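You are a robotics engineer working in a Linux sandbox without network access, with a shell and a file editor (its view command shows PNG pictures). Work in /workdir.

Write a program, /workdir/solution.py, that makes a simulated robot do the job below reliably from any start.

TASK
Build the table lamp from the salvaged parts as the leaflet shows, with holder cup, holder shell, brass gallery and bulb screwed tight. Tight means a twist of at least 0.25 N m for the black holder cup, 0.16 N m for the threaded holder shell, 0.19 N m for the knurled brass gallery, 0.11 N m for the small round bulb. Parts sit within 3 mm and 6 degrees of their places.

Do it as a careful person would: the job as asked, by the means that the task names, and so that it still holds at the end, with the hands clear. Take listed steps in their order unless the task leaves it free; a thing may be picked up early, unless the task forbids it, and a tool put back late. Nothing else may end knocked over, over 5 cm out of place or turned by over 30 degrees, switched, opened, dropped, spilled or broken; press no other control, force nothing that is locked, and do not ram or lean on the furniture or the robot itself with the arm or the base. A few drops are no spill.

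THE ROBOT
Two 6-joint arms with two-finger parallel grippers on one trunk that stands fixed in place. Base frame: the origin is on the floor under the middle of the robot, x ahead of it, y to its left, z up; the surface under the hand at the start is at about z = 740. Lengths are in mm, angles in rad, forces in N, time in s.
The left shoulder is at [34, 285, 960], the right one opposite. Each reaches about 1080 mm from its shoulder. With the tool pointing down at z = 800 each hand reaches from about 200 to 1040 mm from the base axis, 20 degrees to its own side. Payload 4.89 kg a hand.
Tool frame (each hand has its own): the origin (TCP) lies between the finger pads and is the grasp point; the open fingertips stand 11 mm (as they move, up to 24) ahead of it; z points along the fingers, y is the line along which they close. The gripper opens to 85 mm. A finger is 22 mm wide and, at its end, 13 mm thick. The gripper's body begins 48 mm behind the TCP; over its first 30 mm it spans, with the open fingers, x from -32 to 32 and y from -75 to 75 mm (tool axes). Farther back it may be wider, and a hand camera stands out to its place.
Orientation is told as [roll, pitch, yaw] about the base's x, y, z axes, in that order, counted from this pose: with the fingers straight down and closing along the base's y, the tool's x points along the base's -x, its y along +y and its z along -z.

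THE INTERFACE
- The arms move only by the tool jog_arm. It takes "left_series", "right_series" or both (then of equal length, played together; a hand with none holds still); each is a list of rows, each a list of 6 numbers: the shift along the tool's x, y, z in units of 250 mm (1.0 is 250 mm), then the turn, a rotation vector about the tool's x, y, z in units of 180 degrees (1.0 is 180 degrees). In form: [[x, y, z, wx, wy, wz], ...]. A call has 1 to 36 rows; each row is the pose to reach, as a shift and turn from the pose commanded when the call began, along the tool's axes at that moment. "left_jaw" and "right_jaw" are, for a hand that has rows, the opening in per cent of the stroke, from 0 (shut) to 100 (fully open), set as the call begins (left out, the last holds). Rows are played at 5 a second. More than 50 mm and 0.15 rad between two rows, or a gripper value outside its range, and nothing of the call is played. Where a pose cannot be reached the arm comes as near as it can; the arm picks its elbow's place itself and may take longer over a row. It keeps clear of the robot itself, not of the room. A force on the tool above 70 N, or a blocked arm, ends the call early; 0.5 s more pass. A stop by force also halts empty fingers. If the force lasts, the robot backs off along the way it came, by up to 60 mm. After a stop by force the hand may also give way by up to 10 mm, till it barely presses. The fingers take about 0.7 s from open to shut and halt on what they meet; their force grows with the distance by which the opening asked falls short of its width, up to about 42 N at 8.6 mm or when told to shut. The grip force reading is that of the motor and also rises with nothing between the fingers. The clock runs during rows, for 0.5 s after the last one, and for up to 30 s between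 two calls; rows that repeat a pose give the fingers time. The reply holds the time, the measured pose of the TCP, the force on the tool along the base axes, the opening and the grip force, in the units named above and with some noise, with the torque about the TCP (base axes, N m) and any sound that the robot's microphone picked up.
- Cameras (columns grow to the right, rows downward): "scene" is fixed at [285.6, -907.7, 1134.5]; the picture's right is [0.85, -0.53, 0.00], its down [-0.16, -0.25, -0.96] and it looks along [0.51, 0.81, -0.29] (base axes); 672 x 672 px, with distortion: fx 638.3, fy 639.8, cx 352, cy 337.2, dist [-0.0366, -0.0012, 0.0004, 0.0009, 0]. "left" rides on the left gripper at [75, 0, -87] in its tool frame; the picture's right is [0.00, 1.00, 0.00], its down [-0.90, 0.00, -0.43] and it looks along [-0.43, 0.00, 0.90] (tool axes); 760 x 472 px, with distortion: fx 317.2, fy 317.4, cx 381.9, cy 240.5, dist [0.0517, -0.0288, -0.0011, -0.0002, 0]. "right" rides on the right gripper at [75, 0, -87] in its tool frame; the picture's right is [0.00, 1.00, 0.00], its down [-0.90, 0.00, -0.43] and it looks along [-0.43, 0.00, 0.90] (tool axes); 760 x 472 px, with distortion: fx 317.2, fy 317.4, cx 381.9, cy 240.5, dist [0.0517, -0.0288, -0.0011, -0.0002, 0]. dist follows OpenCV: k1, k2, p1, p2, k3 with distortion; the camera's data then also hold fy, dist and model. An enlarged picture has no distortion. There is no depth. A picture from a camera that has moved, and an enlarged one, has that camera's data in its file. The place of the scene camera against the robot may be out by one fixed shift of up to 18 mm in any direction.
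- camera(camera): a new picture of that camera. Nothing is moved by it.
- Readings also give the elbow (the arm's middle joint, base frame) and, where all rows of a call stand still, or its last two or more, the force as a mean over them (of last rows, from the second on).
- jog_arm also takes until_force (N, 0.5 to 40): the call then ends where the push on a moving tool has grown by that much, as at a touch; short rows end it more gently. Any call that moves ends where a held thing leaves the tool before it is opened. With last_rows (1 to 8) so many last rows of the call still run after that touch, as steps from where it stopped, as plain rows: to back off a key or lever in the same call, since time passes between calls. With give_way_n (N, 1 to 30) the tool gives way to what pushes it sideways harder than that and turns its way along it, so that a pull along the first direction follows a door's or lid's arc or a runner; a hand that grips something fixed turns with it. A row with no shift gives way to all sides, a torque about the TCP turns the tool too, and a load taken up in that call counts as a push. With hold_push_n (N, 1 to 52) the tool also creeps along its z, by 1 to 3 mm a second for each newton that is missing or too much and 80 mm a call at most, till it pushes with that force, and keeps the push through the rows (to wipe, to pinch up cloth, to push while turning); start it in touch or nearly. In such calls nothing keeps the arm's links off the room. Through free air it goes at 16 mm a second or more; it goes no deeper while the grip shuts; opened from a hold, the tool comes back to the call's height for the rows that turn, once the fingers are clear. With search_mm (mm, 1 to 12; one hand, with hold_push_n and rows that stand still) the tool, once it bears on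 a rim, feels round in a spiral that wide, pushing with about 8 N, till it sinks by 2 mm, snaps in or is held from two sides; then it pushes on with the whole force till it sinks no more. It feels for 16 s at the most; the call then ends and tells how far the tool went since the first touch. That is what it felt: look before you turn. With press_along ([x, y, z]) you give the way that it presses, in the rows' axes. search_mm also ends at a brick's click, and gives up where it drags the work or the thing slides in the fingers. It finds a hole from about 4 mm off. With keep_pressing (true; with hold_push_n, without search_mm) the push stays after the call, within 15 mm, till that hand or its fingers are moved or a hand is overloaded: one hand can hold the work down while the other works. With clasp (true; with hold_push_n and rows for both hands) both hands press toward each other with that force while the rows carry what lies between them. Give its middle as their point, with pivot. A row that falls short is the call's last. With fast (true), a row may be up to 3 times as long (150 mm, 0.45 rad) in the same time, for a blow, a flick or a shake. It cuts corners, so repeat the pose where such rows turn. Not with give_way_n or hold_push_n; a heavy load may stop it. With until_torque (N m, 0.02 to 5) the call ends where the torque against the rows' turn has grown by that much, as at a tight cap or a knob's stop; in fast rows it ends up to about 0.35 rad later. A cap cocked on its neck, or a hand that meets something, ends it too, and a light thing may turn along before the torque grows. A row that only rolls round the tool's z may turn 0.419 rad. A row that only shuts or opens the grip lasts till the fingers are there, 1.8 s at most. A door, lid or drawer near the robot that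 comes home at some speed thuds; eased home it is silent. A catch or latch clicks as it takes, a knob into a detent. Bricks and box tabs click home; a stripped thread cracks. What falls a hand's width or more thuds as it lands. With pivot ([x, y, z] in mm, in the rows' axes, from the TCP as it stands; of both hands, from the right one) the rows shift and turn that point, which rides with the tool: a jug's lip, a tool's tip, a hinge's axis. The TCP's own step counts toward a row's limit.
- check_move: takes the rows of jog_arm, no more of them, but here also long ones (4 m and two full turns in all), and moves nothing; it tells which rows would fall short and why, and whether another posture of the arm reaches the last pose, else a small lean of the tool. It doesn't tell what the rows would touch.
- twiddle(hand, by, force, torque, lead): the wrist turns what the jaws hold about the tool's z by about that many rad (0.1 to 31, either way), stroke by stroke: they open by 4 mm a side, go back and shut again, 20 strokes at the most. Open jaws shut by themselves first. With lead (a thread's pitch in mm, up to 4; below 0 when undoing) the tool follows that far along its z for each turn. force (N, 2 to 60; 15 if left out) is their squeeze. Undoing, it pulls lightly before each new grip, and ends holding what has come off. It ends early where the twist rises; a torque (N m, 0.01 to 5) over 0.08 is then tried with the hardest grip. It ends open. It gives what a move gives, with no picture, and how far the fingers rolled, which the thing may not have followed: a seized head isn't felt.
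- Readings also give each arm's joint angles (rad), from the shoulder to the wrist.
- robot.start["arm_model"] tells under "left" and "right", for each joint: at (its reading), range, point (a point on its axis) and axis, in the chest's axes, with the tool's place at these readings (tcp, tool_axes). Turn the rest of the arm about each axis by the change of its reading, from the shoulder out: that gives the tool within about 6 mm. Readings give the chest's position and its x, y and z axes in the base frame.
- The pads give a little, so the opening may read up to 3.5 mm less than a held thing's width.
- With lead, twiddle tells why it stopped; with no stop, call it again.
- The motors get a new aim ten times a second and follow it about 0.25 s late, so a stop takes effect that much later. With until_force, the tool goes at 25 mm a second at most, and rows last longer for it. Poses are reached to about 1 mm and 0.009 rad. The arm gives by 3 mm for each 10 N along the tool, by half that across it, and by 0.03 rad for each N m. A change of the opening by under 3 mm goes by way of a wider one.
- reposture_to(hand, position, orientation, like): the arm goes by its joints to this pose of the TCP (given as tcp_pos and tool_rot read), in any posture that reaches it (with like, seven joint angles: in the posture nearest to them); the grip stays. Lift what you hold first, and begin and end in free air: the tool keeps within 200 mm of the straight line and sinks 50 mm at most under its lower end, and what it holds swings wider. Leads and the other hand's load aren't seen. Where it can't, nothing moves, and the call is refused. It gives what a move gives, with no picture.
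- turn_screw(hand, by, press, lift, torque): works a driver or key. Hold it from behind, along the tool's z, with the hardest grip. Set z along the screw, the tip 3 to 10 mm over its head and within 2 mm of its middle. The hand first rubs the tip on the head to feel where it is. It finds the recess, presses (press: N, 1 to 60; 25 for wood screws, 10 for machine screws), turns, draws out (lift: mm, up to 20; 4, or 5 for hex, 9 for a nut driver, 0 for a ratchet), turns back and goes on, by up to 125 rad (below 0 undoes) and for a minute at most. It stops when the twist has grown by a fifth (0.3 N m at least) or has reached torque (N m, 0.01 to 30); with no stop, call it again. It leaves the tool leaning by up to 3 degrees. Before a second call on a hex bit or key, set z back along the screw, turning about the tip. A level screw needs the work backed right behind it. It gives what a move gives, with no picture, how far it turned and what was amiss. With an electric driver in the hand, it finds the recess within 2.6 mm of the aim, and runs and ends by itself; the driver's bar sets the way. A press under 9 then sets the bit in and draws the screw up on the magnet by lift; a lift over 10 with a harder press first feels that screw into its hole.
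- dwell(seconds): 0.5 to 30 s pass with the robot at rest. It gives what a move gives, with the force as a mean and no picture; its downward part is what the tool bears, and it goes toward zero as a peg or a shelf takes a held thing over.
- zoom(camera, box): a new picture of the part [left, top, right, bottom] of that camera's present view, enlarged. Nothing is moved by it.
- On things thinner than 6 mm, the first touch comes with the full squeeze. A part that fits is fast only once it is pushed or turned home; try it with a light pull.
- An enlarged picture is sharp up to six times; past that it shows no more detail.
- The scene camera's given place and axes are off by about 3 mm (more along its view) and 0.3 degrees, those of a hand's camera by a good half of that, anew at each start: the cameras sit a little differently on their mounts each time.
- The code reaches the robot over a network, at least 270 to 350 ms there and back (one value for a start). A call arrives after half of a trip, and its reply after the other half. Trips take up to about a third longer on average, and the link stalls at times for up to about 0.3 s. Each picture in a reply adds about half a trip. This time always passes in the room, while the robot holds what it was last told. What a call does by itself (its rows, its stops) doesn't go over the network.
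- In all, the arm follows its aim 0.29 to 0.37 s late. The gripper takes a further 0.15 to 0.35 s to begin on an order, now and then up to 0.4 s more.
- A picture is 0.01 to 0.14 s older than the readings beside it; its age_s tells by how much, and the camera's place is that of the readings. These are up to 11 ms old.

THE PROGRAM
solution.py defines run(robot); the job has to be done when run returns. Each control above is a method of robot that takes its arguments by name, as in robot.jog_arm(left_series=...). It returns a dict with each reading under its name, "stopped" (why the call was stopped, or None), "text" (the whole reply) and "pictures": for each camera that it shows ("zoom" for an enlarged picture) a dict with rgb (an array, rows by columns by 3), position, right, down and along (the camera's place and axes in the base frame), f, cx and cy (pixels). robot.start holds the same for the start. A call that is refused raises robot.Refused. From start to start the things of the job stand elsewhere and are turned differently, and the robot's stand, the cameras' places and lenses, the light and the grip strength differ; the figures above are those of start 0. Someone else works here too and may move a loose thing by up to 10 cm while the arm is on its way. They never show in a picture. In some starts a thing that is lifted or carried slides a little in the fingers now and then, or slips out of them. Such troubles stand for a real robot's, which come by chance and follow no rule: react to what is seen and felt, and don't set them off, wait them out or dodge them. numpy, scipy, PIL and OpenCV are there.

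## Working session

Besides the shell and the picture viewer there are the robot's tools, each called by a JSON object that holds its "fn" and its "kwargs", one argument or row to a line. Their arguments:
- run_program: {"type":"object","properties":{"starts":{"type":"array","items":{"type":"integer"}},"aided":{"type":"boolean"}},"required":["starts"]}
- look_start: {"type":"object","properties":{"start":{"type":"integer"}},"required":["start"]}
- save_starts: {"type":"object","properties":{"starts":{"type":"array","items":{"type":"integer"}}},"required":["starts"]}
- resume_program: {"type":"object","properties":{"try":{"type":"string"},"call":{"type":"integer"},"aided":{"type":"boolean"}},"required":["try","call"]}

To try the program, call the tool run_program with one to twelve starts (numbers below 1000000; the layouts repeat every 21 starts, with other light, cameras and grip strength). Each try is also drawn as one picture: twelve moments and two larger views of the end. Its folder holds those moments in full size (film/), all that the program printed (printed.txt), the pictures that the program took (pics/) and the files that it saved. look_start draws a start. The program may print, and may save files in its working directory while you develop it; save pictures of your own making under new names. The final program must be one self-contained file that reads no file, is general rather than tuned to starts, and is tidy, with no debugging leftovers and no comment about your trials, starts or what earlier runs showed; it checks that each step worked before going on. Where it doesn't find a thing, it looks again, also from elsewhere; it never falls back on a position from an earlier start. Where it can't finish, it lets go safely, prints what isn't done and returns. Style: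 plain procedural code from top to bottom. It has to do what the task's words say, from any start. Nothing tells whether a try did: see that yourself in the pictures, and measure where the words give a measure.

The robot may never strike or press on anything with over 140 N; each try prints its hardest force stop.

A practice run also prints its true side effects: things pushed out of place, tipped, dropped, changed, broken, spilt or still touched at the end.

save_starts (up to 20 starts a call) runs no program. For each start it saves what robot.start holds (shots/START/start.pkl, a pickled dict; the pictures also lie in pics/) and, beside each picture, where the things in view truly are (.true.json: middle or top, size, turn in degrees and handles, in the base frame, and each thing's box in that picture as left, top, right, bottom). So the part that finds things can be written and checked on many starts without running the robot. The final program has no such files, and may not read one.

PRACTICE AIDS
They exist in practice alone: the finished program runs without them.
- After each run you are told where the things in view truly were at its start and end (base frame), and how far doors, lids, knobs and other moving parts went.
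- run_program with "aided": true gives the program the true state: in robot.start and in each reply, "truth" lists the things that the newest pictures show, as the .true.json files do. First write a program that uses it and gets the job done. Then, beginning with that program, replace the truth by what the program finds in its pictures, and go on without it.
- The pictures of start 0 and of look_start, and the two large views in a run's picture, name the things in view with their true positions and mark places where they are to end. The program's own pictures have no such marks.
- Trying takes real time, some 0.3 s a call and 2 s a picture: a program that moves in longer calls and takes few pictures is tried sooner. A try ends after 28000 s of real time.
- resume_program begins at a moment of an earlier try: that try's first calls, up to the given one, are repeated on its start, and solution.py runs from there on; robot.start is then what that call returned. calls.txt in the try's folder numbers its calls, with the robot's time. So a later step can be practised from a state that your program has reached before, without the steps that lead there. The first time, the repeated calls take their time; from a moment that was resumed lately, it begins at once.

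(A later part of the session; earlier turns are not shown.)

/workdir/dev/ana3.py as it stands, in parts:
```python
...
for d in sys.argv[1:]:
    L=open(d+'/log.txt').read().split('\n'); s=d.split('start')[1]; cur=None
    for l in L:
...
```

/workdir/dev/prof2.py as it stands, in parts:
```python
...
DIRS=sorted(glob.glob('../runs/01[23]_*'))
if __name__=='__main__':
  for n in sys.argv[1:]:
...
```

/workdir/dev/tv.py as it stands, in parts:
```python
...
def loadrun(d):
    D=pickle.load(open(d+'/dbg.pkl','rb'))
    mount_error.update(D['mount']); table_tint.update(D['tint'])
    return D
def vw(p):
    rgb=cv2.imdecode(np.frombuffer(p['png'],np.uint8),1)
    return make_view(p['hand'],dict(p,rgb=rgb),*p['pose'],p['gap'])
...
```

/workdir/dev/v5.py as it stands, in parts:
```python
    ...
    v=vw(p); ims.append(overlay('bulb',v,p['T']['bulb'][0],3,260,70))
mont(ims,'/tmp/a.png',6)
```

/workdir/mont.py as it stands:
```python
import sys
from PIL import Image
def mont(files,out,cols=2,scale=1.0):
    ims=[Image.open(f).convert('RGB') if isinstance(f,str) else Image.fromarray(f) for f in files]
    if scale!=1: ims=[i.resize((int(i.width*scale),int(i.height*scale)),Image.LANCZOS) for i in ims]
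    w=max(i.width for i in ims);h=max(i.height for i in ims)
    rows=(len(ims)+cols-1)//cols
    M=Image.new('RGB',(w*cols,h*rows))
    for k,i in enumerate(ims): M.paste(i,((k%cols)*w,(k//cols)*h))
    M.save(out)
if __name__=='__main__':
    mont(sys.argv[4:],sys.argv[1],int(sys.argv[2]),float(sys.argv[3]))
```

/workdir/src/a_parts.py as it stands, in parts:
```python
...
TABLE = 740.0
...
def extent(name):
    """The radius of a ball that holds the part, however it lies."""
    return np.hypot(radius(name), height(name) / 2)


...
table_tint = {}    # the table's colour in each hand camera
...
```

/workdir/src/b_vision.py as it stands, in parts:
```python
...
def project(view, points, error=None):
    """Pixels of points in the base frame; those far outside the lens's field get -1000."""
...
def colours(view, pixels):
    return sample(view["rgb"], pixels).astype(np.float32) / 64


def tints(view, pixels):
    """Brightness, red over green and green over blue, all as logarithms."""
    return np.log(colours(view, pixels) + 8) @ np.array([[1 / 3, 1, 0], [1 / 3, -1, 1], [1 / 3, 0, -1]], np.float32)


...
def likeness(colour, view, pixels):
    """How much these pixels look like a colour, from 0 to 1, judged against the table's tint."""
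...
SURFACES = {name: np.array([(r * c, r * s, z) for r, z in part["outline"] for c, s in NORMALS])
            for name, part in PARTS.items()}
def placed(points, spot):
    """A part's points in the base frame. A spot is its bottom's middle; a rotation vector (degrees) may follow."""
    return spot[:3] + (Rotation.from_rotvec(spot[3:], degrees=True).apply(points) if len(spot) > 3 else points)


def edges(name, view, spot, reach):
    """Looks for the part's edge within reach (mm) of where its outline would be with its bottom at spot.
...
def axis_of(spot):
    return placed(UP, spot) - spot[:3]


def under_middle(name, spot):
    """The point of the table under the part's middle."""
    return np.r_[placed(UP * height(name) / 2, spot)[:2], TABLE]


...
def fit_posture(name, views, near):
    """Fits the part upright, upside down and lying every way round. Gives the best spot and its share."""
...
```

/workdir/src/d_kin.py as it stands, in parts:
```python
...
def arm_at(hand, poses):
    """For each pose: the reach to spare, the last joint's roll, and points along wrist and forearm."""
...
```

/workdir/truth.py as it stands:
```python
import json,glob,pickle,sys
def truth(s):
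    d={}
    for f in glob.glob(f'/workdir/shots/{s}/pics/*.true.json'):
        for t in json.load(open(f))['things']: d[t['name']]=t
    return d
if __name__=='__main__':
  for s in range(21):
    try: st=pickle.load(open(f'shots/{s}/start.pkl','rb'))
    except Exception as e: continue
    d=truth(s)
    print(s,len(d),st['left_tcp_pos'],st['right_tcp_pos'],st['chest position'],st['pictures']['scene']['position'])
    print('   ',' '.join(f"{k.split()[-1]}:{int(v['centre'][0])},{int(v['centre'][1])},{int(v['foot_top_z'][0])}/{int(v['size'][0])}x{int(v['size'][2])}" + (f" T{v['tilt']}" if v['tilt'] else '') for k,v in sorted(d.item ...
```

{"fn": "run_program", "kwargs": {
  "starts": [100,101,108,110],
  "aided": true
}}

```text
start 100: the program ran to its end; ended at 732 s after 318 calls; force stops 0; side effects: none; picture: runs/015_start100/film.png
truly, at the start (base frame, mm): cast iron lamp base middle [881.0, -97.0, 816.0], turned 33.0 degrees; brass foot cup middle [871.0, 288.0, 746.0], turned -91.0 degrees; turned oak barrel middle [795.0, -427.0, 752.0], turned -175.0 degrees; brown reel insulator middle [746.0, 68.0, 754.0], turned -58.0 degrees; white porcelain disc middle [791.0, -310.0, 747.0], turned -8.0 degrees; green glazed ball middle [808.0, 181.0, 754.0], turned 63.0 degrees; brass neck sleeve middle [931.0, 223.0, 747.0], turned 155.0 degrees; porcelain holder insert middle [1091.0, -368.0, 753.0], turned 161.0 degrees; cream glass shade middle [854.0, -537.0, 780.0], turned 43.0 degrees; black holder cup middle [738.0, -65.0, 754.0], turned -86.0 degrees; threaded holder shell middle [733.0, 253.0, 759.0], turned -66.0 degrees; knurled brass gallery middle [970.0, -256.0, 748.0], turned -90.0 degrees; small round bulb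 middle [982.0, 134.0, 776.0], turned 139.0 degrees
truly, at the end (base frame, mm): cast iron lamp base middle [881.0, -97.0, 816.0], turned 33.0 degrees; brass foot cup middle [889.0, 305.0, 746.0], turned -122.0 degrees; turned oak barrel middle [802.0, -421.0, 760.0], turned 150.0 degrees; brown reel insulator middle [738.0, 57.0, 766.0], turned -120.0 degrees; white porcelain disc middle [797.0, -317.0, 760.0], turned -30.0 degrees; green glazed ball middle [787.0, 204.0, 754.0], turned -90.0 degrees; brass neck sleeve middle [931.0, 223.0, 747.0], turned 155.0 degrees; porcelain holder insert middle [1099.0, -358.0, 755.0], turned 120.0 degrees; cream glass shade middle [859.0, -503.0, 769.0], turned -111.0 degrees; black holder cup middle [742.0, -61.0, 761.0], turned 180.0 degrees; threaded holder shell middle [740.0, 260.0, 762.0], turned 137.0 degrees; knurled brass gallery middle [949.0, -250.0, 748.0], turned 169.0 degrees; small round bulb middle [955.0, 151.0, 758.0], turned 112.0 degrees
MB 204 built 0 sim 731 real 1251

start 101: the program ran to its end; ended at 828 s after 340 calls; force stops 0; side effects: none; picture: runs/015_start101/film.png
truly, at the start (base frame, mm): cast iron lamp base middle [766.0, -179.0, 816.0], turned -43.0 degrees; brass foot cup middle [711.0, 278.0, 746.0], turned -14.0 degrees; turned oak barrel middle [664.0, -388.0, 752.0], turned -62.0 degrees; brown reel insulator middle [776.0, 4.0, 754.0], turned 47.0 degrees; white porcelain disc middle [1037.0, -355.0, 747.0], turned 168.0 degrees; green glazed ball middle [678.0, 97.0, 754.0], turned 35.0 degrees; brass neck sleeve middle [804.0, 154.0, 747.0], turned -58.0 degrees; porcelain holder insert middle [727.0, -311.0, 753.0], turned -80.0 degrees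; cream glass shade middle [869.0, -342.0, 780.0], turned 0.0 degrees; black holder cup middle [924.0, -218.0, 754.0], turned 128.0 degrees; threaded holder shell middle [864.0, 338.0, 759.0], turned 122.0 degrees; knurled brass gallery middle [740.0, -433.0, 748.0], turned -173.0 degrees; small round bulb middle [937.0, 68.0, 776.0], turned -144.0 degrees
truly, at the end (base frame, mm): cast iron lamp base middle [770.0, -171.0, 816.0], turned -44.0 degrees; brass foot cup middle [721.0, 254.0, 746.0], turned 164.0 degrees; turned oak barrel middle [680.0, -384.0, 760.0], turned 90.0 degrees; brown reel insulator middle [777.0, -4.0, 765.0], turned -130.0 degrees; white porcelain disc middle [1040.0, -360.0, 759.0], turned -40.0 degrees; green glazed ball middle [654.0, 90.0, 754.0], turned 171.0 degrees; brass neck sleeve middle [812.0, 160.0, 751.0], turned -179.0 degrees; porcelain holder insert middle [722.0, -323.0, 755.0], turned -70.0 degrees; cream glass shade middle [879.0, -340.0, 769.0], turned 40.0 degrees; black holder cup middle [922.0, -217.0, 761.0], turned -130.0 degrees; threaded holder shell middle [865.0, 342.0, 762.0], turned 15.0 degrees; knurled brass gallery middle [729.0, -422.0, 748.0], turned -117.0 degrees; small round bulb middle [972.0, 66.0, 759.0], turned -3.0 degrees
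MB 231 built 0 sim 828 real 1346

start 108: the program ran to its end; ended at 807 s after 330 calls; force stops 0; side effects: none; picture: runs/015_start108/film.png
truly, at the start (base frame, mm): cast iron lamp base middle [718.0, -187.0, 816.0], turned -86.0 degrees; brass foot cup middle [762.0, 83.0, 746.0], turned -170.0 degrees; turned oak barrel middle [767.0, -518.0, 752.0], turned 31.0 degrees; brown reel insulator middle [889.0, 197.0, 754.0], turned 49.0 degrees; white porcelain disc middle [860.0, -278.0, 747.0], turned -126.0 degrees; green glazed ball middle [876.0, -158.0, 754.0], turned 116.0 degrees; brass neck sleeve middle [609.0, -26.0, 747.0], turned 31.0 degrees; porcelain holder insert middle [757.0, -449.0, 753.0], turned -173.0 degrees; cream glass shade middle [663.0, -382.0, 780.0], turned -149.0 degrees; black holder cup middle [591.0, -125.0, 754.0], turned -26.0 degrees; threaded holder shell middle [737.0, 196.0, 759.0], turned 157.0 degrees; knurled brass gallery middle [789.0, -365.0, 748.0], turned -72.0 degrees; small round bulb middle [716.0, -22.0, 776.0], turned -10.0 degrees; wooden bulb stand middle [880.0, -10.0, 751.0], turned -90.0 degrees
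truly, at the end (base frame, mm): cast iron lamp base middle [718.0, -187.0, 816.0], turned -86.0 degrees; brass foot cup middle [734.0, 77.0, 746.0], turned 165.0 degrees; turned oak barrel middle [760.0, -515.0, 760.0], turned 90.0 degrees; brown reel insulator middle [879.0, 197.0, 766.0], turned -100.0 degrees; white porcelain disc middle [866.0, -283.0, 759.0], turned -20.0 degrees; green glazed ball middle [859.0, -178.0, 754.0], turned -96.0 degrees; brass neck sleeve middle [619.0, -19.0, 751.0], turned -50.0 degrees; porcelain holder insert middle [762.0, -444.0, 755.0], turned -70.0 degrees; cream glass shade middle [662.0, -378.0, 769.0], turned 40.0 degrees; black holder cup middle [627.0, -120.0, 760.0], turned -180.0 degrees; threaded holder shell middle [739.0, 200.0, 762.0], turned 108.0 degrees; knurled brass gallery middle [801.0, -349.0, 769.0], turned -159.0 degrees; small round bulb middle [729.0, -36.0, 759.0], turned 30.0 degrees
MB 237 built 0 sim 806 real 1321

start 110: the program ran to its end; ended at 749 s after 329 calls; force stops 0; side effects: none; picture: runs/015_start110/film.png
truly, at the start (base frame, mm): cast iron lamp base middle [854.0, 58.0, 816.0], turned -10.0 degrees; brass foot cup middle [851.0, 322.0, 746.0], turned 125.0 degrees; turned oak barrel middle [841.0, -173.0, 752.0], turned -110.0 degrees; brown reel insulator middle [634.0, 414.0, 754.0], turned -46.0 degrees; white porcelain disc middle [667.0, -149.0, 747.0], turned 23.0 degrees; green glazed ball middle [738.0, 71.0, 754.0], turned 90.0 degrees; brass neck sleeve middle [692.0, 325.0, 747.0], turned 124.0 degrees; porcelain holder insert middle [597.0, -18.0, 753.0], turned 64.0 degrees; cream glass shade middle [709.0, -308.0, 780.0],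 turned -50.0 degrees; black holder cup middle [916.0, -78.0, 754.0], turned -162.0 degrees; threaded holder shell middle [675.0, 146.0, 759.0], turned -170.0 degrees; knurled brass gallery middle [818.0, -93.0, 748.0], turned 13.0 degrees; small round bulb middle [693.0, 253.0, 776.0], turned 27.0 degrees; wooden bulb stand middle [880.0, 190.0, 751.0], turned -90.0 degrees
truly, at the end (base frame, mm): cast iron lamp base middle [854.0, 58.0, 816.0], turned -10.0 degrees; brass foot cup middle [875.0, 308.0, 746.0], turned 59.0 degrees; turned oak barrel middle [869.0, -175.0, 760.0], turned 10.0 degrees; brown reel insulator middle [641.0, 420.0, 765.0], turned -120.0 degrees; white porcelain disc middle [660.0, -139.0, 760.0], turned -80.0 degrees; green glazed ball middle [731.0, 55.0, 754.0], turned 45.0 degrees; brass neck sleeve middle [709.0, 320.0, 751.0], turned 0.0 degrees; porcelain holder insert middle [624.0, -20.0, 755.0], turned 10.0 degrees; cream glass shade middle [702.0, -303.0, 769.0], turned 110.0 degrees; black holder cup middle [921.0, -77.0, 761.0], turned 90.0 degrees; threaded holder shell middle [681.0, 141.0, 762.0], turned 52.0 degrees; knurled brass gallery middle [819.0, -134.0, 748.0], turned 71.0 degrees; small round bulb middle [686.0, 251.0, 758.0], turned 67.0 degrees
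MB 215 built 0 sim 748 real 1257
```

```bash
cd /workdir/runs && grep -n "EXC\|no pick" 015_*/log.txt | cut -c1-200; n=$(grep -n "T base" 015_start101/log.txt | head -1 | cut -d: -f1); sed -n "$((n-14)),$((n+6))p" 015_start101/log.txt | cut -c1-180; cd ../dev; cat > v6.py <<'E'
exec(open('tv.py').read())
import re
def ov(name,v,spot,size=200):
    e=edges(name,v,spot,3); m=project(v,placed(e['points'],spot)); c=(m.max(0)+m.min(0))/2; h=extent(name)*1.25/e['size']; k=size/2/h
    im=cv2.warpAffine(v['rgb'].astype(np.float32)/64,np.array([[k,0,size/2-k*c[0]],[0,k,size/2-k*c[1]]]),(size,size),flags=cv2.INTER_CUBIC).clip(0,255).astype(np.uint8)
    for p,q,t in zip(m,e['pixels'],e['trust']):
        cv2.circle(im,tuple(((p-c)*k+size/2).round().astype(int).tolist()),1,(255,0,0),-1)
        if t>.3: cv2.circle(im,tuple(((q-c)*k+size/2).round().astype(int).tolist()),0,(0,255,255),-1)
    return im
if __name__=='__main__':
  rows={}; ims={}
  for d in sorted(glob.glob('/workdir/runs/015_*')):
    D=loadrun(d); laid={m[1]:(float(m[2]),float(m[3])) for m in re.finditer(r'LAID (.*) heading (\S+) lean (\S+)',open(d+'/log.txt').read())}
    for n in laid:
        if sys.argv[1:] and n not in sys.argv[1:]: continue
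        P=[p for p in D['pics'] if p['ctx'] and p['ctx'][0]==('data',n)]; V=[vw(p) for p in P]; t=time.time()
        s,sh=fit_posture(n,V,P[0]['spots'][n]); a=axis_of(s); T=P[-1]['T'][n]
        rows.setdefault(n,[]).append('%s views %d share %.2f lean %.0f (true %s) heading %.0f (laid %.0f) err %s low %.1f  %.1fs'%(d[-3:],len(V),sh,np.degrees(np.arccos(a[2])),T[1],np.degrees(np.arctan2(a[1],a[0]))%360,laid[n][0]%360,(under_middle(n,s)-T[0])[:2].round(1),placed(SURFACES[n],s)[:,2].min()-TABLE,time.time()-t))
        ims.setdefault(n,[]).extend([ov(n,v,s) for v in (V+V+V)[:3]])
  for n in rows: print(n); print('\n'.join('   '+r for r in rows[n]))
  if sys.argv[1:]: mont(sum(ims.values(),[]),'/tmp/a.png',6)
  else: mont(sum([x[:3] for x in ims.values()],[]),'/tmp/a.png',9)
E
python3 v6.py
```

```text
015_start110/log.txt:61: 119.4  EXC Traceback (most recent call last):
 411.7      #162 zoom left pic 36
 417.2      #163 l 20 left_jaw=100.0 [840.9  79.5 952.1 113.4  -0.4] F [-0.5  0.3 -0.8] Tz 0.03 gap 85.2  
 419.1      #164 l 4 left_jaw=100.0 [851.5  72.4 869.4 120.1   0.2] F [-0.5  0.  -0.5] Tz -0.01 gap 85.2  
 419.1      #165 zoom left pic 37
 419.1  > pick_up (right, holder cup, [ 915.5 -209.4  766.8  140.    55. ])  
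 425.2       #166 l 20 left_jaw=100.0 [ 499.2  457.9 1091.1    6.5   -0.3] F [-0.7  0.5 -0.2] Tz 0.02 gap 85.2  
 426.6       #167 l 2 left_jaw=100.0 [ 480.3  479.  1100.7    0.4    0.2] F [-0.5 -0.5 -0.3] Tz -0.02 gap 85.2  
 432.1       #168 r 20 right_jaw=68.47 [ 856.8 -246.6  972.7  120.8   47.5] F [ 0.1 -0.2 -0.6] Tz 0.01 gap 58.2  
 434.3       #169 r 6 right_jaw=68.47 [ 914.2 -209.   862.6  140.2   54.8] F [-0.4  0.3 -0.3] Tz 0.02 gap 58.2  
 434.3       #170 camera right pic 38
 434.3   > still_there (holder cup, {..})  
 434.3        fit holder cup [ 924.4 -218.3  740. ] moved [-0.3 -1.1 -0. ] share 0.99 ERR [ 0.4 -0.3 -0. ]
 434.3   < still_there True
 436.7       #171 r 4  [ 916.7 -211.1  799.7  140.    55.3] F [-0.1  0.2 -0.3] Tz -0.01 gap 58.2  
 436.7         T base [ 767.6 -175.5  739. ] tilt 4 yaw -43.0 
 436.7       #172 zoom right pic 39
 436.7   > still_there (holder cup, {..})  
 436.7        fit holder cup [ 924.4 -218.3  740. ] moved [-0. -0.  0.] share 0.99 ERR [ 0.4 -0.3 -0. ]
 436.7   < still_there True
 438.5       #173 r 1  [ 913.9 -210.5  797.5  140.    54.8] F [-0.6 -0.3  0.8] Tz -0.04 gap 58.2  
 439.7       #174 r 1  [ 915.8 -211.   801.   140.    55. ] F [-0.3  0.   1.1] Tz 0.02 gap 58.2  Traceback (most recent call last):
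  File "/workdir/dev/v6.py", line 17, in <module>
    s,sh=fit_posture(n,V,P[0]['spots'][n]); a=axis_of(s); T=P[-1]['T'][n]
                         ~^^^
IndexError: list index out of range
```

View /tmp/a.png

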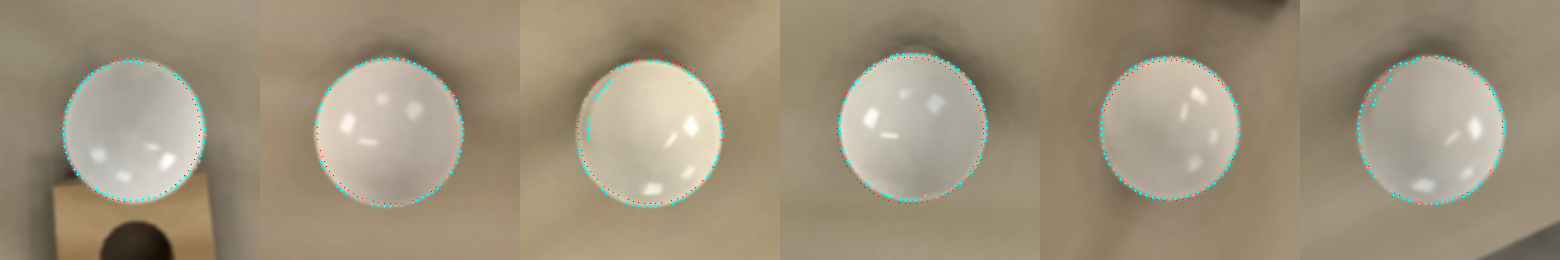

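```bash
cd /workdir/runs && sed -n '50,75p' 015_start110/log.txt | cut -c1-170; n=$(grep -n "T base" 015_start101/log.txt | head -1 | cut -d: -f1); sed -n "$((n+6)),$((n+22))p" 015_start101/log.txt | cut -c1-180; cd ../dev; sed -i 's/V=\[vw(p) for p in P\]; t=time.time()/V=[vw(p) for p in P]; t=time.time()\n        if not P: print("no views",d,n); continue/' v6.py; python3 v6.py; python3 - <<'E'
exec(open('tv.py').read())
for pose in ([916.7,-211.1,799.7,140,55.3],[915.5,-209.4,766.8,140,55]):
    pose=np.array(pose); P=arm_at('right',pose)[2]; print(np.c_[P,np.linalg.norm(P[:,:2]-[766.8,-180.7],axis=1)])
E
```

```text
 106.8       #36 l 1  [855.1 331.7 763.5  70.2  54.8] F [-1.  -0.5  0.9] Tz 0.01 gap 71.1  
 107.9       #37 l 1  [855.9 331.5 761.9  69.7  55.3] F [ 1.  -0.4  0.3] Tz 0.02 gap 71.1  
 109.1       #38 l 1  [855.2 332.1 763.1  70.3  54.8] F [ 0.9  0.5 -0.5] Tz 0.0 gap 71.1  
 111.2       #39 l 1 left_jaw=0.0 [855.  332.  763.1  70.2  54.8] F [0.  0.2 0. ] Tz 0.01 gap 53.4  
 111.2  < pick_up True
 112.7      #40 l 2  [854.6 333.4 777.4  70.2  54.8] F [-0.1 -0.2 -0.1] Tz 0.03 gap 53.4  
 112.7        T foot cup [851. 323. 754.] tilt 0 yaw 125.0  inhand [-7.9 -0.2 19. ]
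 117.8      #41 l 20  [849.7 333.6 795.1 -29.2 -28.2] F [-1.1 -1.8  4.2] Tz 0.02 gap 48.0  
 117.8        T foot cup [858. 328. 728.] tilt 96 yaw 69.0  inhand [ 5.  -0.8 30.4]
 119.4      #42 l 5  [847.9 331.4 793.1 -42.  -38.3] F [ 0.3 -0.3  0.6] Tz 0.04 gap 0.0 ng left the tool; the commanded pose is now the measured one 
 119.4        T foot cup [875. 308. 740.] tilt 0 yaw 59.0  inhand [ 1.1  0.3 59.2]
 119.4  EXC Traceback (most recent call last):
  File "solution.py", line 1240, in _exp
    if name in spots and _topple(name,{'bulb':70,'foot cup':110,'gallery':110}.get(name,90)):
                         ~~~~~~~^^^^^^^^^^^^^^^^^^^^^^^^^^^^^^^^^^^^^^^^^^^^^^^^^^^^^^^^^^^^
  File "solution.py", line 1231, in _topple
    travel(hand, shifted(pose, UP * 15), low=True)
    ~~~~~~^^^^^^^^^^^^^^^^^^^^^^^^^^^^^^^^^^^^^^^^
  File "solution.py", line 757, in travel
    if go(hand, *best, jaws=jaws):
       ~~^^^^^^^^^^^^^^^^^^^^^^^^
  File "solution.py", line 695, in go
    stopped = jog(hand, np.c_[(part[:, :3] - tcp) @ axes / 250, turns / np.pi], jaws=jaws, **options)
  File "solution.py", line 671, in jog
    raise RuntimeError("the %s slipped out of the fingers" % name)
RuntimeError: the foot cup slipped out of the fingers
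 439.7       #174 r 1  [ 915.8 -211.   801.   140.    55. ] F [-0.3  0.   1.1] Tz 0.02 gap 58.2  
 442.0       #175 r 1 until_force=8 [ 915.9 -211.1  768.4  140.    55.3] F [-0.7  0.8  0.8] Tz 0.02 gap 58.2  
 442.0         T base [ 767.6 -173.4  740. ] tilt 0 yaw -44.0 
 443.2       #176 r 1  [ 914.8 -210.4  768.   140.    54.7] F [-0.3 -0.4  0.1] Tz 0.0 gap 58.2  
 444.4       #177 r 1  [ 915.5 -211.2  768.9  139.8   55.1] F [-0.5 -0.4 -0.1] Tz 0.03 gap 58.2  
 445.6       #178 r 1  [ 916.1 -210.4  766.8  139.8   55.1] F [0.8 0.2 0.5] Tz -0.02 gap 58.2  
 446.8       #179 r 1  [ 914.8 -208.8  765.2  140.3   54.7] F [-0.9 -0.1  1. ] Tz -0.03 gap 58.2  
 448.0       #180 r 1  [ 914.8 -211.   766.4  139.9   55.4] F [ 0.5  0.1 -0.6] Tz 0.02 gap 58.2  
 450.5       #181 r 1 right_jaw=0.0 [ 914.8 -211.   766.3  139.9   55.4] F [-1.  -0.3  0. ] Tz 0.0 gap 40.3  
 450.5  < pick_up True
 452.1      #182 r 2  [ 914.5 -209.8  781.7  139.7   55.1] F [-0.6 -0.6  0.1] Tz 0.02 gap 40.3  
 452.1        T holder cup [ 923. -218.  755.] tilt 1 yaw 127.0  inhand [-2.9  0.7 16.4]
 458.0      #183 r 20  [ 719.7 -248.8  875.8  103.   -35.1] F [ 0.1 -0.6  0.1] Tz 0.03 gap 40.3  
 458.0        T holder cup [ 717. -237.  839.] tilt 90 yaw 12.0  inhand [-3.1  0.  16.6]
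 463.3      #184 r 21  [ 720.  -245.7  875.6  -33.1  -35.1] F [0.4 0.7 0.2] Tz -0.04 gap 40.3  
 463.3        T holder cup [ 730. -252.  839.] tilt 90 yaw -124.0  inhand [-3.   0.2 16.3]
 466.1      #185 r 9  [ 909.5 -213.2  788.1  -40.1  -34.9] F [-0.1  0.  -0.1] Tz 0.0 gap 40.3  
no views /workdir/runs/015_start100 insert
foot cup
   100 views 3 share 0.37 lean 161 (true 180) heading 92 (laid 70) err [-1.2 -5.7] low -5.1  1.3s
   101 views 3 share 0.99 lean 0 (true 180) heading 46 (laid 270) err [0.2 1.1] low 3.3  1.4s
   108 views 3 share 0.59 lean 8 (true 180) heading 355 (laid 180) err [2.6 0.1] low -1.1  1.1s
barrel
   100 views 3 share 0.96 lean 90 (true 90) heading 60 (laid 240) err [0.1 0. ] low 0.9  1.3s
   101 views 3 share 0.91 lean 92 (true 90) heading 358 (laid 180) err [0.4 0.3] low 0.1  1.4s
   108 views 3 share 0.92 lean 90 (true 90) heading 357 (laid 180) err [0.2 0.1] low 0.4  1.1s
   110 views 3 share 0.15 lean 98 (true 90) heading 115 (laid 100) err [-10.4  -5.6] low -3.9  0.9s
reel
   100 views 3 share 0.96 lean 91 (true 90) heading 151 (laid 330) err [0.4 0.2] low 1.2  1.3s
   101 views 3 share 0.93 lean 90 (true 90) heading 141 (laid 140) err [0.3 0.3] low -0.3  1.4s
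   108 views 3 share 0.74 lean 93 (true 90) heading 348 (laid 170) err [-0.5  0. ] low 0.7  1.2s
   110 views 3 share 0.78 lean 89 (true 90) heading 149 (laid 150) err [ 0.3 -0.6] low 0.7  1.0s
disc
   100 views 3 share 0.86 lean 91 (true 90) heading 239 (laid 60) err [-0.2 -0.1] low 0.3  1.4s
   101 views 1 share 1.00 lean 91 (true 90) heading 230 (laid 230) err [0.1 0.4] low -0.5  0.4s
   108 views 3 share 0.91 lean 90 (true 90) heading 251 (laid 250) err [-0.1  0. ] low -0.6  1.0s
   110 views 3 share 0.87 lean 90 (true 90) heading 9 (laid 190) err [ 0.2 -0.3] low 1.1  1.3s
ball
   100 views 3 share 0.23 lean 75 (true 0) heading 96 (laid 290) err [  9.1 -15.1] low 9.9  1.3s
   101 views 3 share 0.27 lean 77 (true 180) heading 242 (laid 200) err [ 7.5 10. ] low 5.0  1.1s
   108 views 3 share 0.07 lean 5 (true 180) heading 225 (laid 220) err [14.1 11.1] low -0.6  1.0s
   110 views 3 share 0.53 lean 86 (true 180) heading 30 (laid 240) err [0.4 1.3] low -4.1  1.1s
holder cup
   100 views 3 share 0.88 lean 90 (true 90) heading 271 (laid 270) err [-0.8 -0.1] low -0.0  1.3s
   101 views 3 share 0.90 lean 91 (true 90) heading 141 (laid 140) err [1.2 1. ] low 0.1  0.9s
   108 views 3 share 0.84 lean 90 (true 90) heading 271 (laid 270) err [-0.6  0.3] low -0.3  1.0s
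   110 views 2 share 0.83 lean 91 (true 90) heading 180 (laid 180) err [ 0.4 -0.4] low -0.5  0.9s
shell
   100 views 3 share 0.89 lean 97 (true 98) heading 39 (laid 40) err [-0.4 -0.1] low -0.6  1.3s
   101 views 3 share 0.90 lean 95 (true 95) heading 101 (laid 100) err [0.4 0.7] low 0.7  0.9s
   108 views 3 share 0.82 lean 96 (true 96) heading 148 (laid 150) err [ 0.1 -0.1] low 0.5  1.2s
   110 views 3 share 0.86 lean 95 (true 96) heading 330 (laid 330) err [ 0.7 -0.7] low 1.0  1.1s
gallery
   100 views 2 share 0.13 lean 87 (true 180) heading 323 (laid 180) err [13.8 -9.9] low 0.7  0.9s
   101 views 3 share 0.79 lean 3 (true 180) heading 299 (laid 120) err [1.  0.7] low 3.3  0.9s
   108 views 3 share 0.45 lean 91 (true 90) heading 289 (laid 290) err [-2.  -0.3] low -0.6  1.0s
   110 views 3 share 0.23 lean 81 (true 180) heading 244 (laid 280) err [ 0.6 27.9] low 3.5  1.1s
bulb
   100 views 2 share 0.83 lean 2 (true 79) heading 50 (laid 220) err [-11.8  -8.7] low 3.6  0.9s
   101 views 2 share 0.80 lean 1 (true 78) heading 326 (laid 130) err [-8.6 11.5] low 4.6  0.7s
   108 views 3 share 0.78 lean 3 (true 78) heading 268 (laid 130) err [-9.  10.4] low 3.9  1.1s
   110 views 3 share 0.71 lean 3 (true 79) heading 137 (laid 320) err [10.6 -8.8] low 4.2  1.0s
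shade
   100 views 3 share 0.89 lean 90 (true 90) heading 159 (laid 160) err [0.3 0.4] low 0.9  1.4s
   101 views 3 share 0.92 lean 89 (true 90) heading 130 (laid 130) err [1.  0.6] low -0.9  1.2s
   108 views 3 share 0.84 lean 90 (true 90) heading 130 (laid 130) err [ 0.7 -0.1] low 0.1  1.1s
   110 views 3 share 0.83 lean 89 (true 90) heading 200 (laid 20) err [-0.5  0.3] low -0.5  0.8s
sleeve
   101 views 3 share 1.00 lean 90 (true 90) heading 270 (laid 90) err [0.4 0.9] low 0.8  1.0s
   108 views 3 share 1.00 lean 91 (true 90) heading 219 (laid 220) err [-0.7  0.9] low 0.2  0.9s
   110 views 3 share 1.00 lean 89 (true 90) heading 90 (laid 90) err [0.1 0. ] low 1.0  1.0s
insert
   101 views 3 share 0.80 lean 90 (true 90) heading 19 (laid 20) err [0.  0.1] low 0.0  1.1s
   108 views 3 share 0.83 lean 90 (true 90) heading 21 (laid 20) err [0.3 0.5] low 0.2  1.1s
   110 views 3 share 0.91 lean 90 (true 90) heading 280 (laid 280) err [-0.2 -0.3] low -0.3  1.2s
[[ 726.96  -93.69  905.89   95.7 ]
 [ 678.43 -107.3   864.85  114.87]
 [ 707.73 -168.67  874.32   60.28]
 [ 725.83 -233.18  874.32   66.57]
 [ 731.24 -252.43  874.32   80.07]
 [ 674.19 -247.67  919.29  114.29]
 [ 622.54 -262.16  964.27  165.67]
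 [ 570.9  -276.65 1009.24  218.14]]
[[ 726.13  -92.57  874.29   97.06]
 [ 677.36 -106.35  833.59  116.3 ]
 [ 706.83 -167.65  842.98   61.37]
 [ 725.05 -232.13  842.98   66.24]
 [ 730.48 -251.37  842.98   79.46]
 [ 674.94 -246.28  889.77  112.87]
 [ 624.84 -260.43  936.56  162.82]
 [ 574.73 -274.59  983.34  213.79]]
```

View /tmp/a.png

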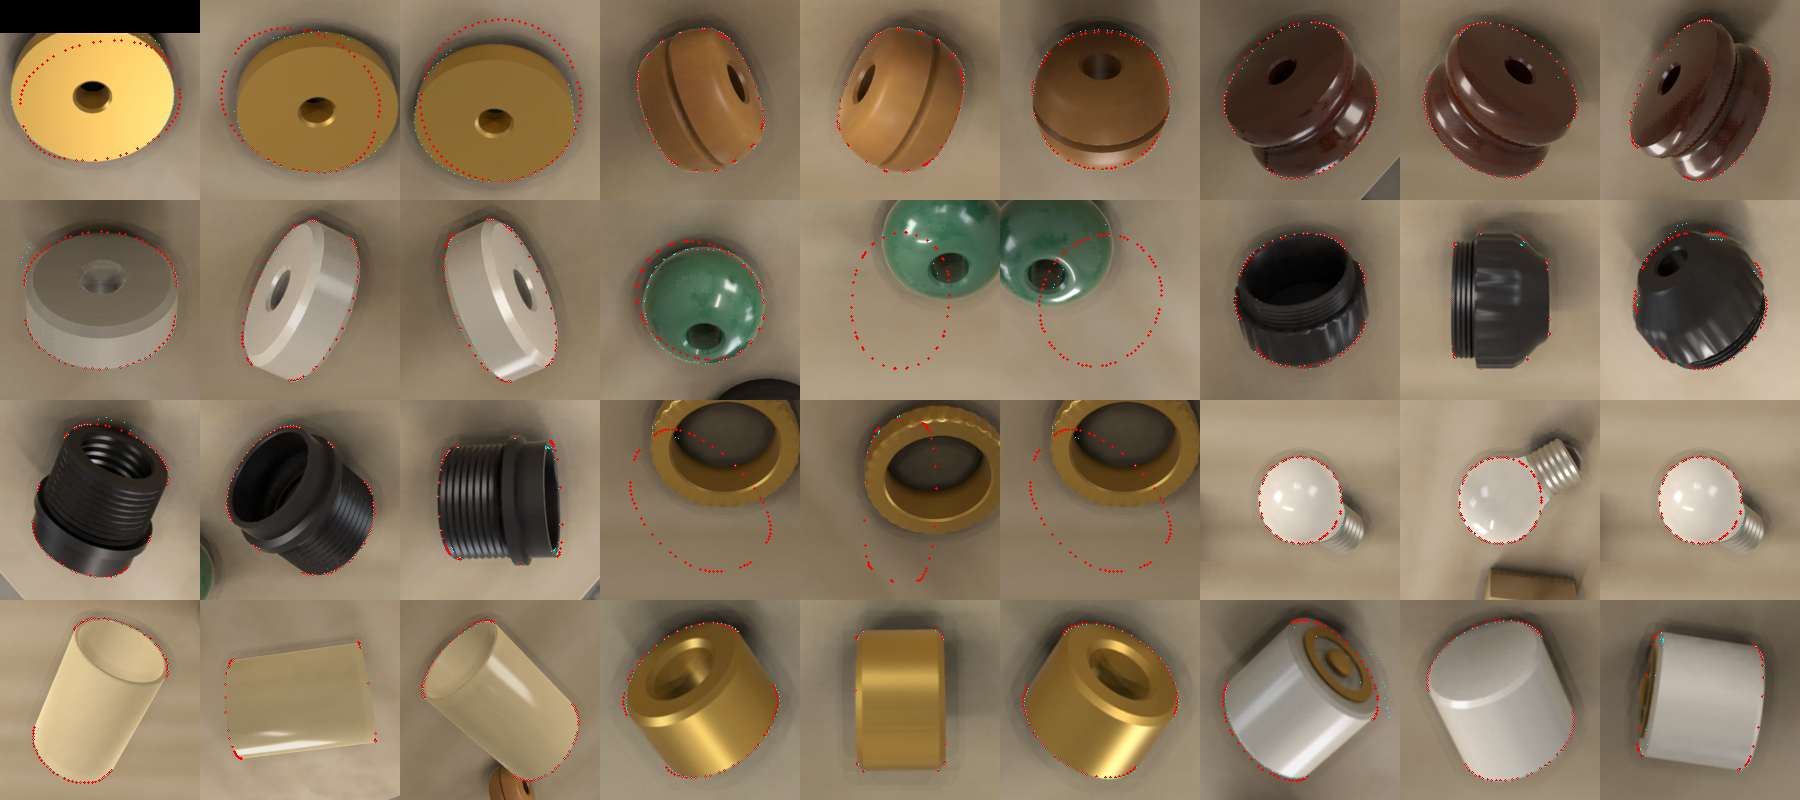

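```bash
cd /workdir/dev && cat > v7.py <<'E'
exec(open('tv.py').read())
ims=[]
for d in sorted(glob.glob('/workdir/runs/015_*')):
    D=loadrun(d)
    for p in [p for p in D['pics'] if p['ctx'] and p['ctx'][0]==('data','bulb')][:2]:
        v=vw(p); c=project(v,np.r_[p['T']['bulb'][0][:2],759.]); g=np.dstack(np.meshgrid(np.linspace(-160,160,220)+c[0],np.linspace(-160,160,220)+c[1]))
        t=tints(v,g)-table_tint[v['hand']]
        grey=lambda x:np.repeat((np.clip(x,0,1)*255).astype(np.uint8)[...,None],3,2)
        ims.append(np.vstack([colours(v,g).astype(np.uint8),grey(likeness('white',v,g)),grey(likeness('table',v,g)),grey(.5-t[...,2]*3)]))
mont(ims,'/tmp/a.png',8)
E
python3 v7.py
```

```text
(no output)
```

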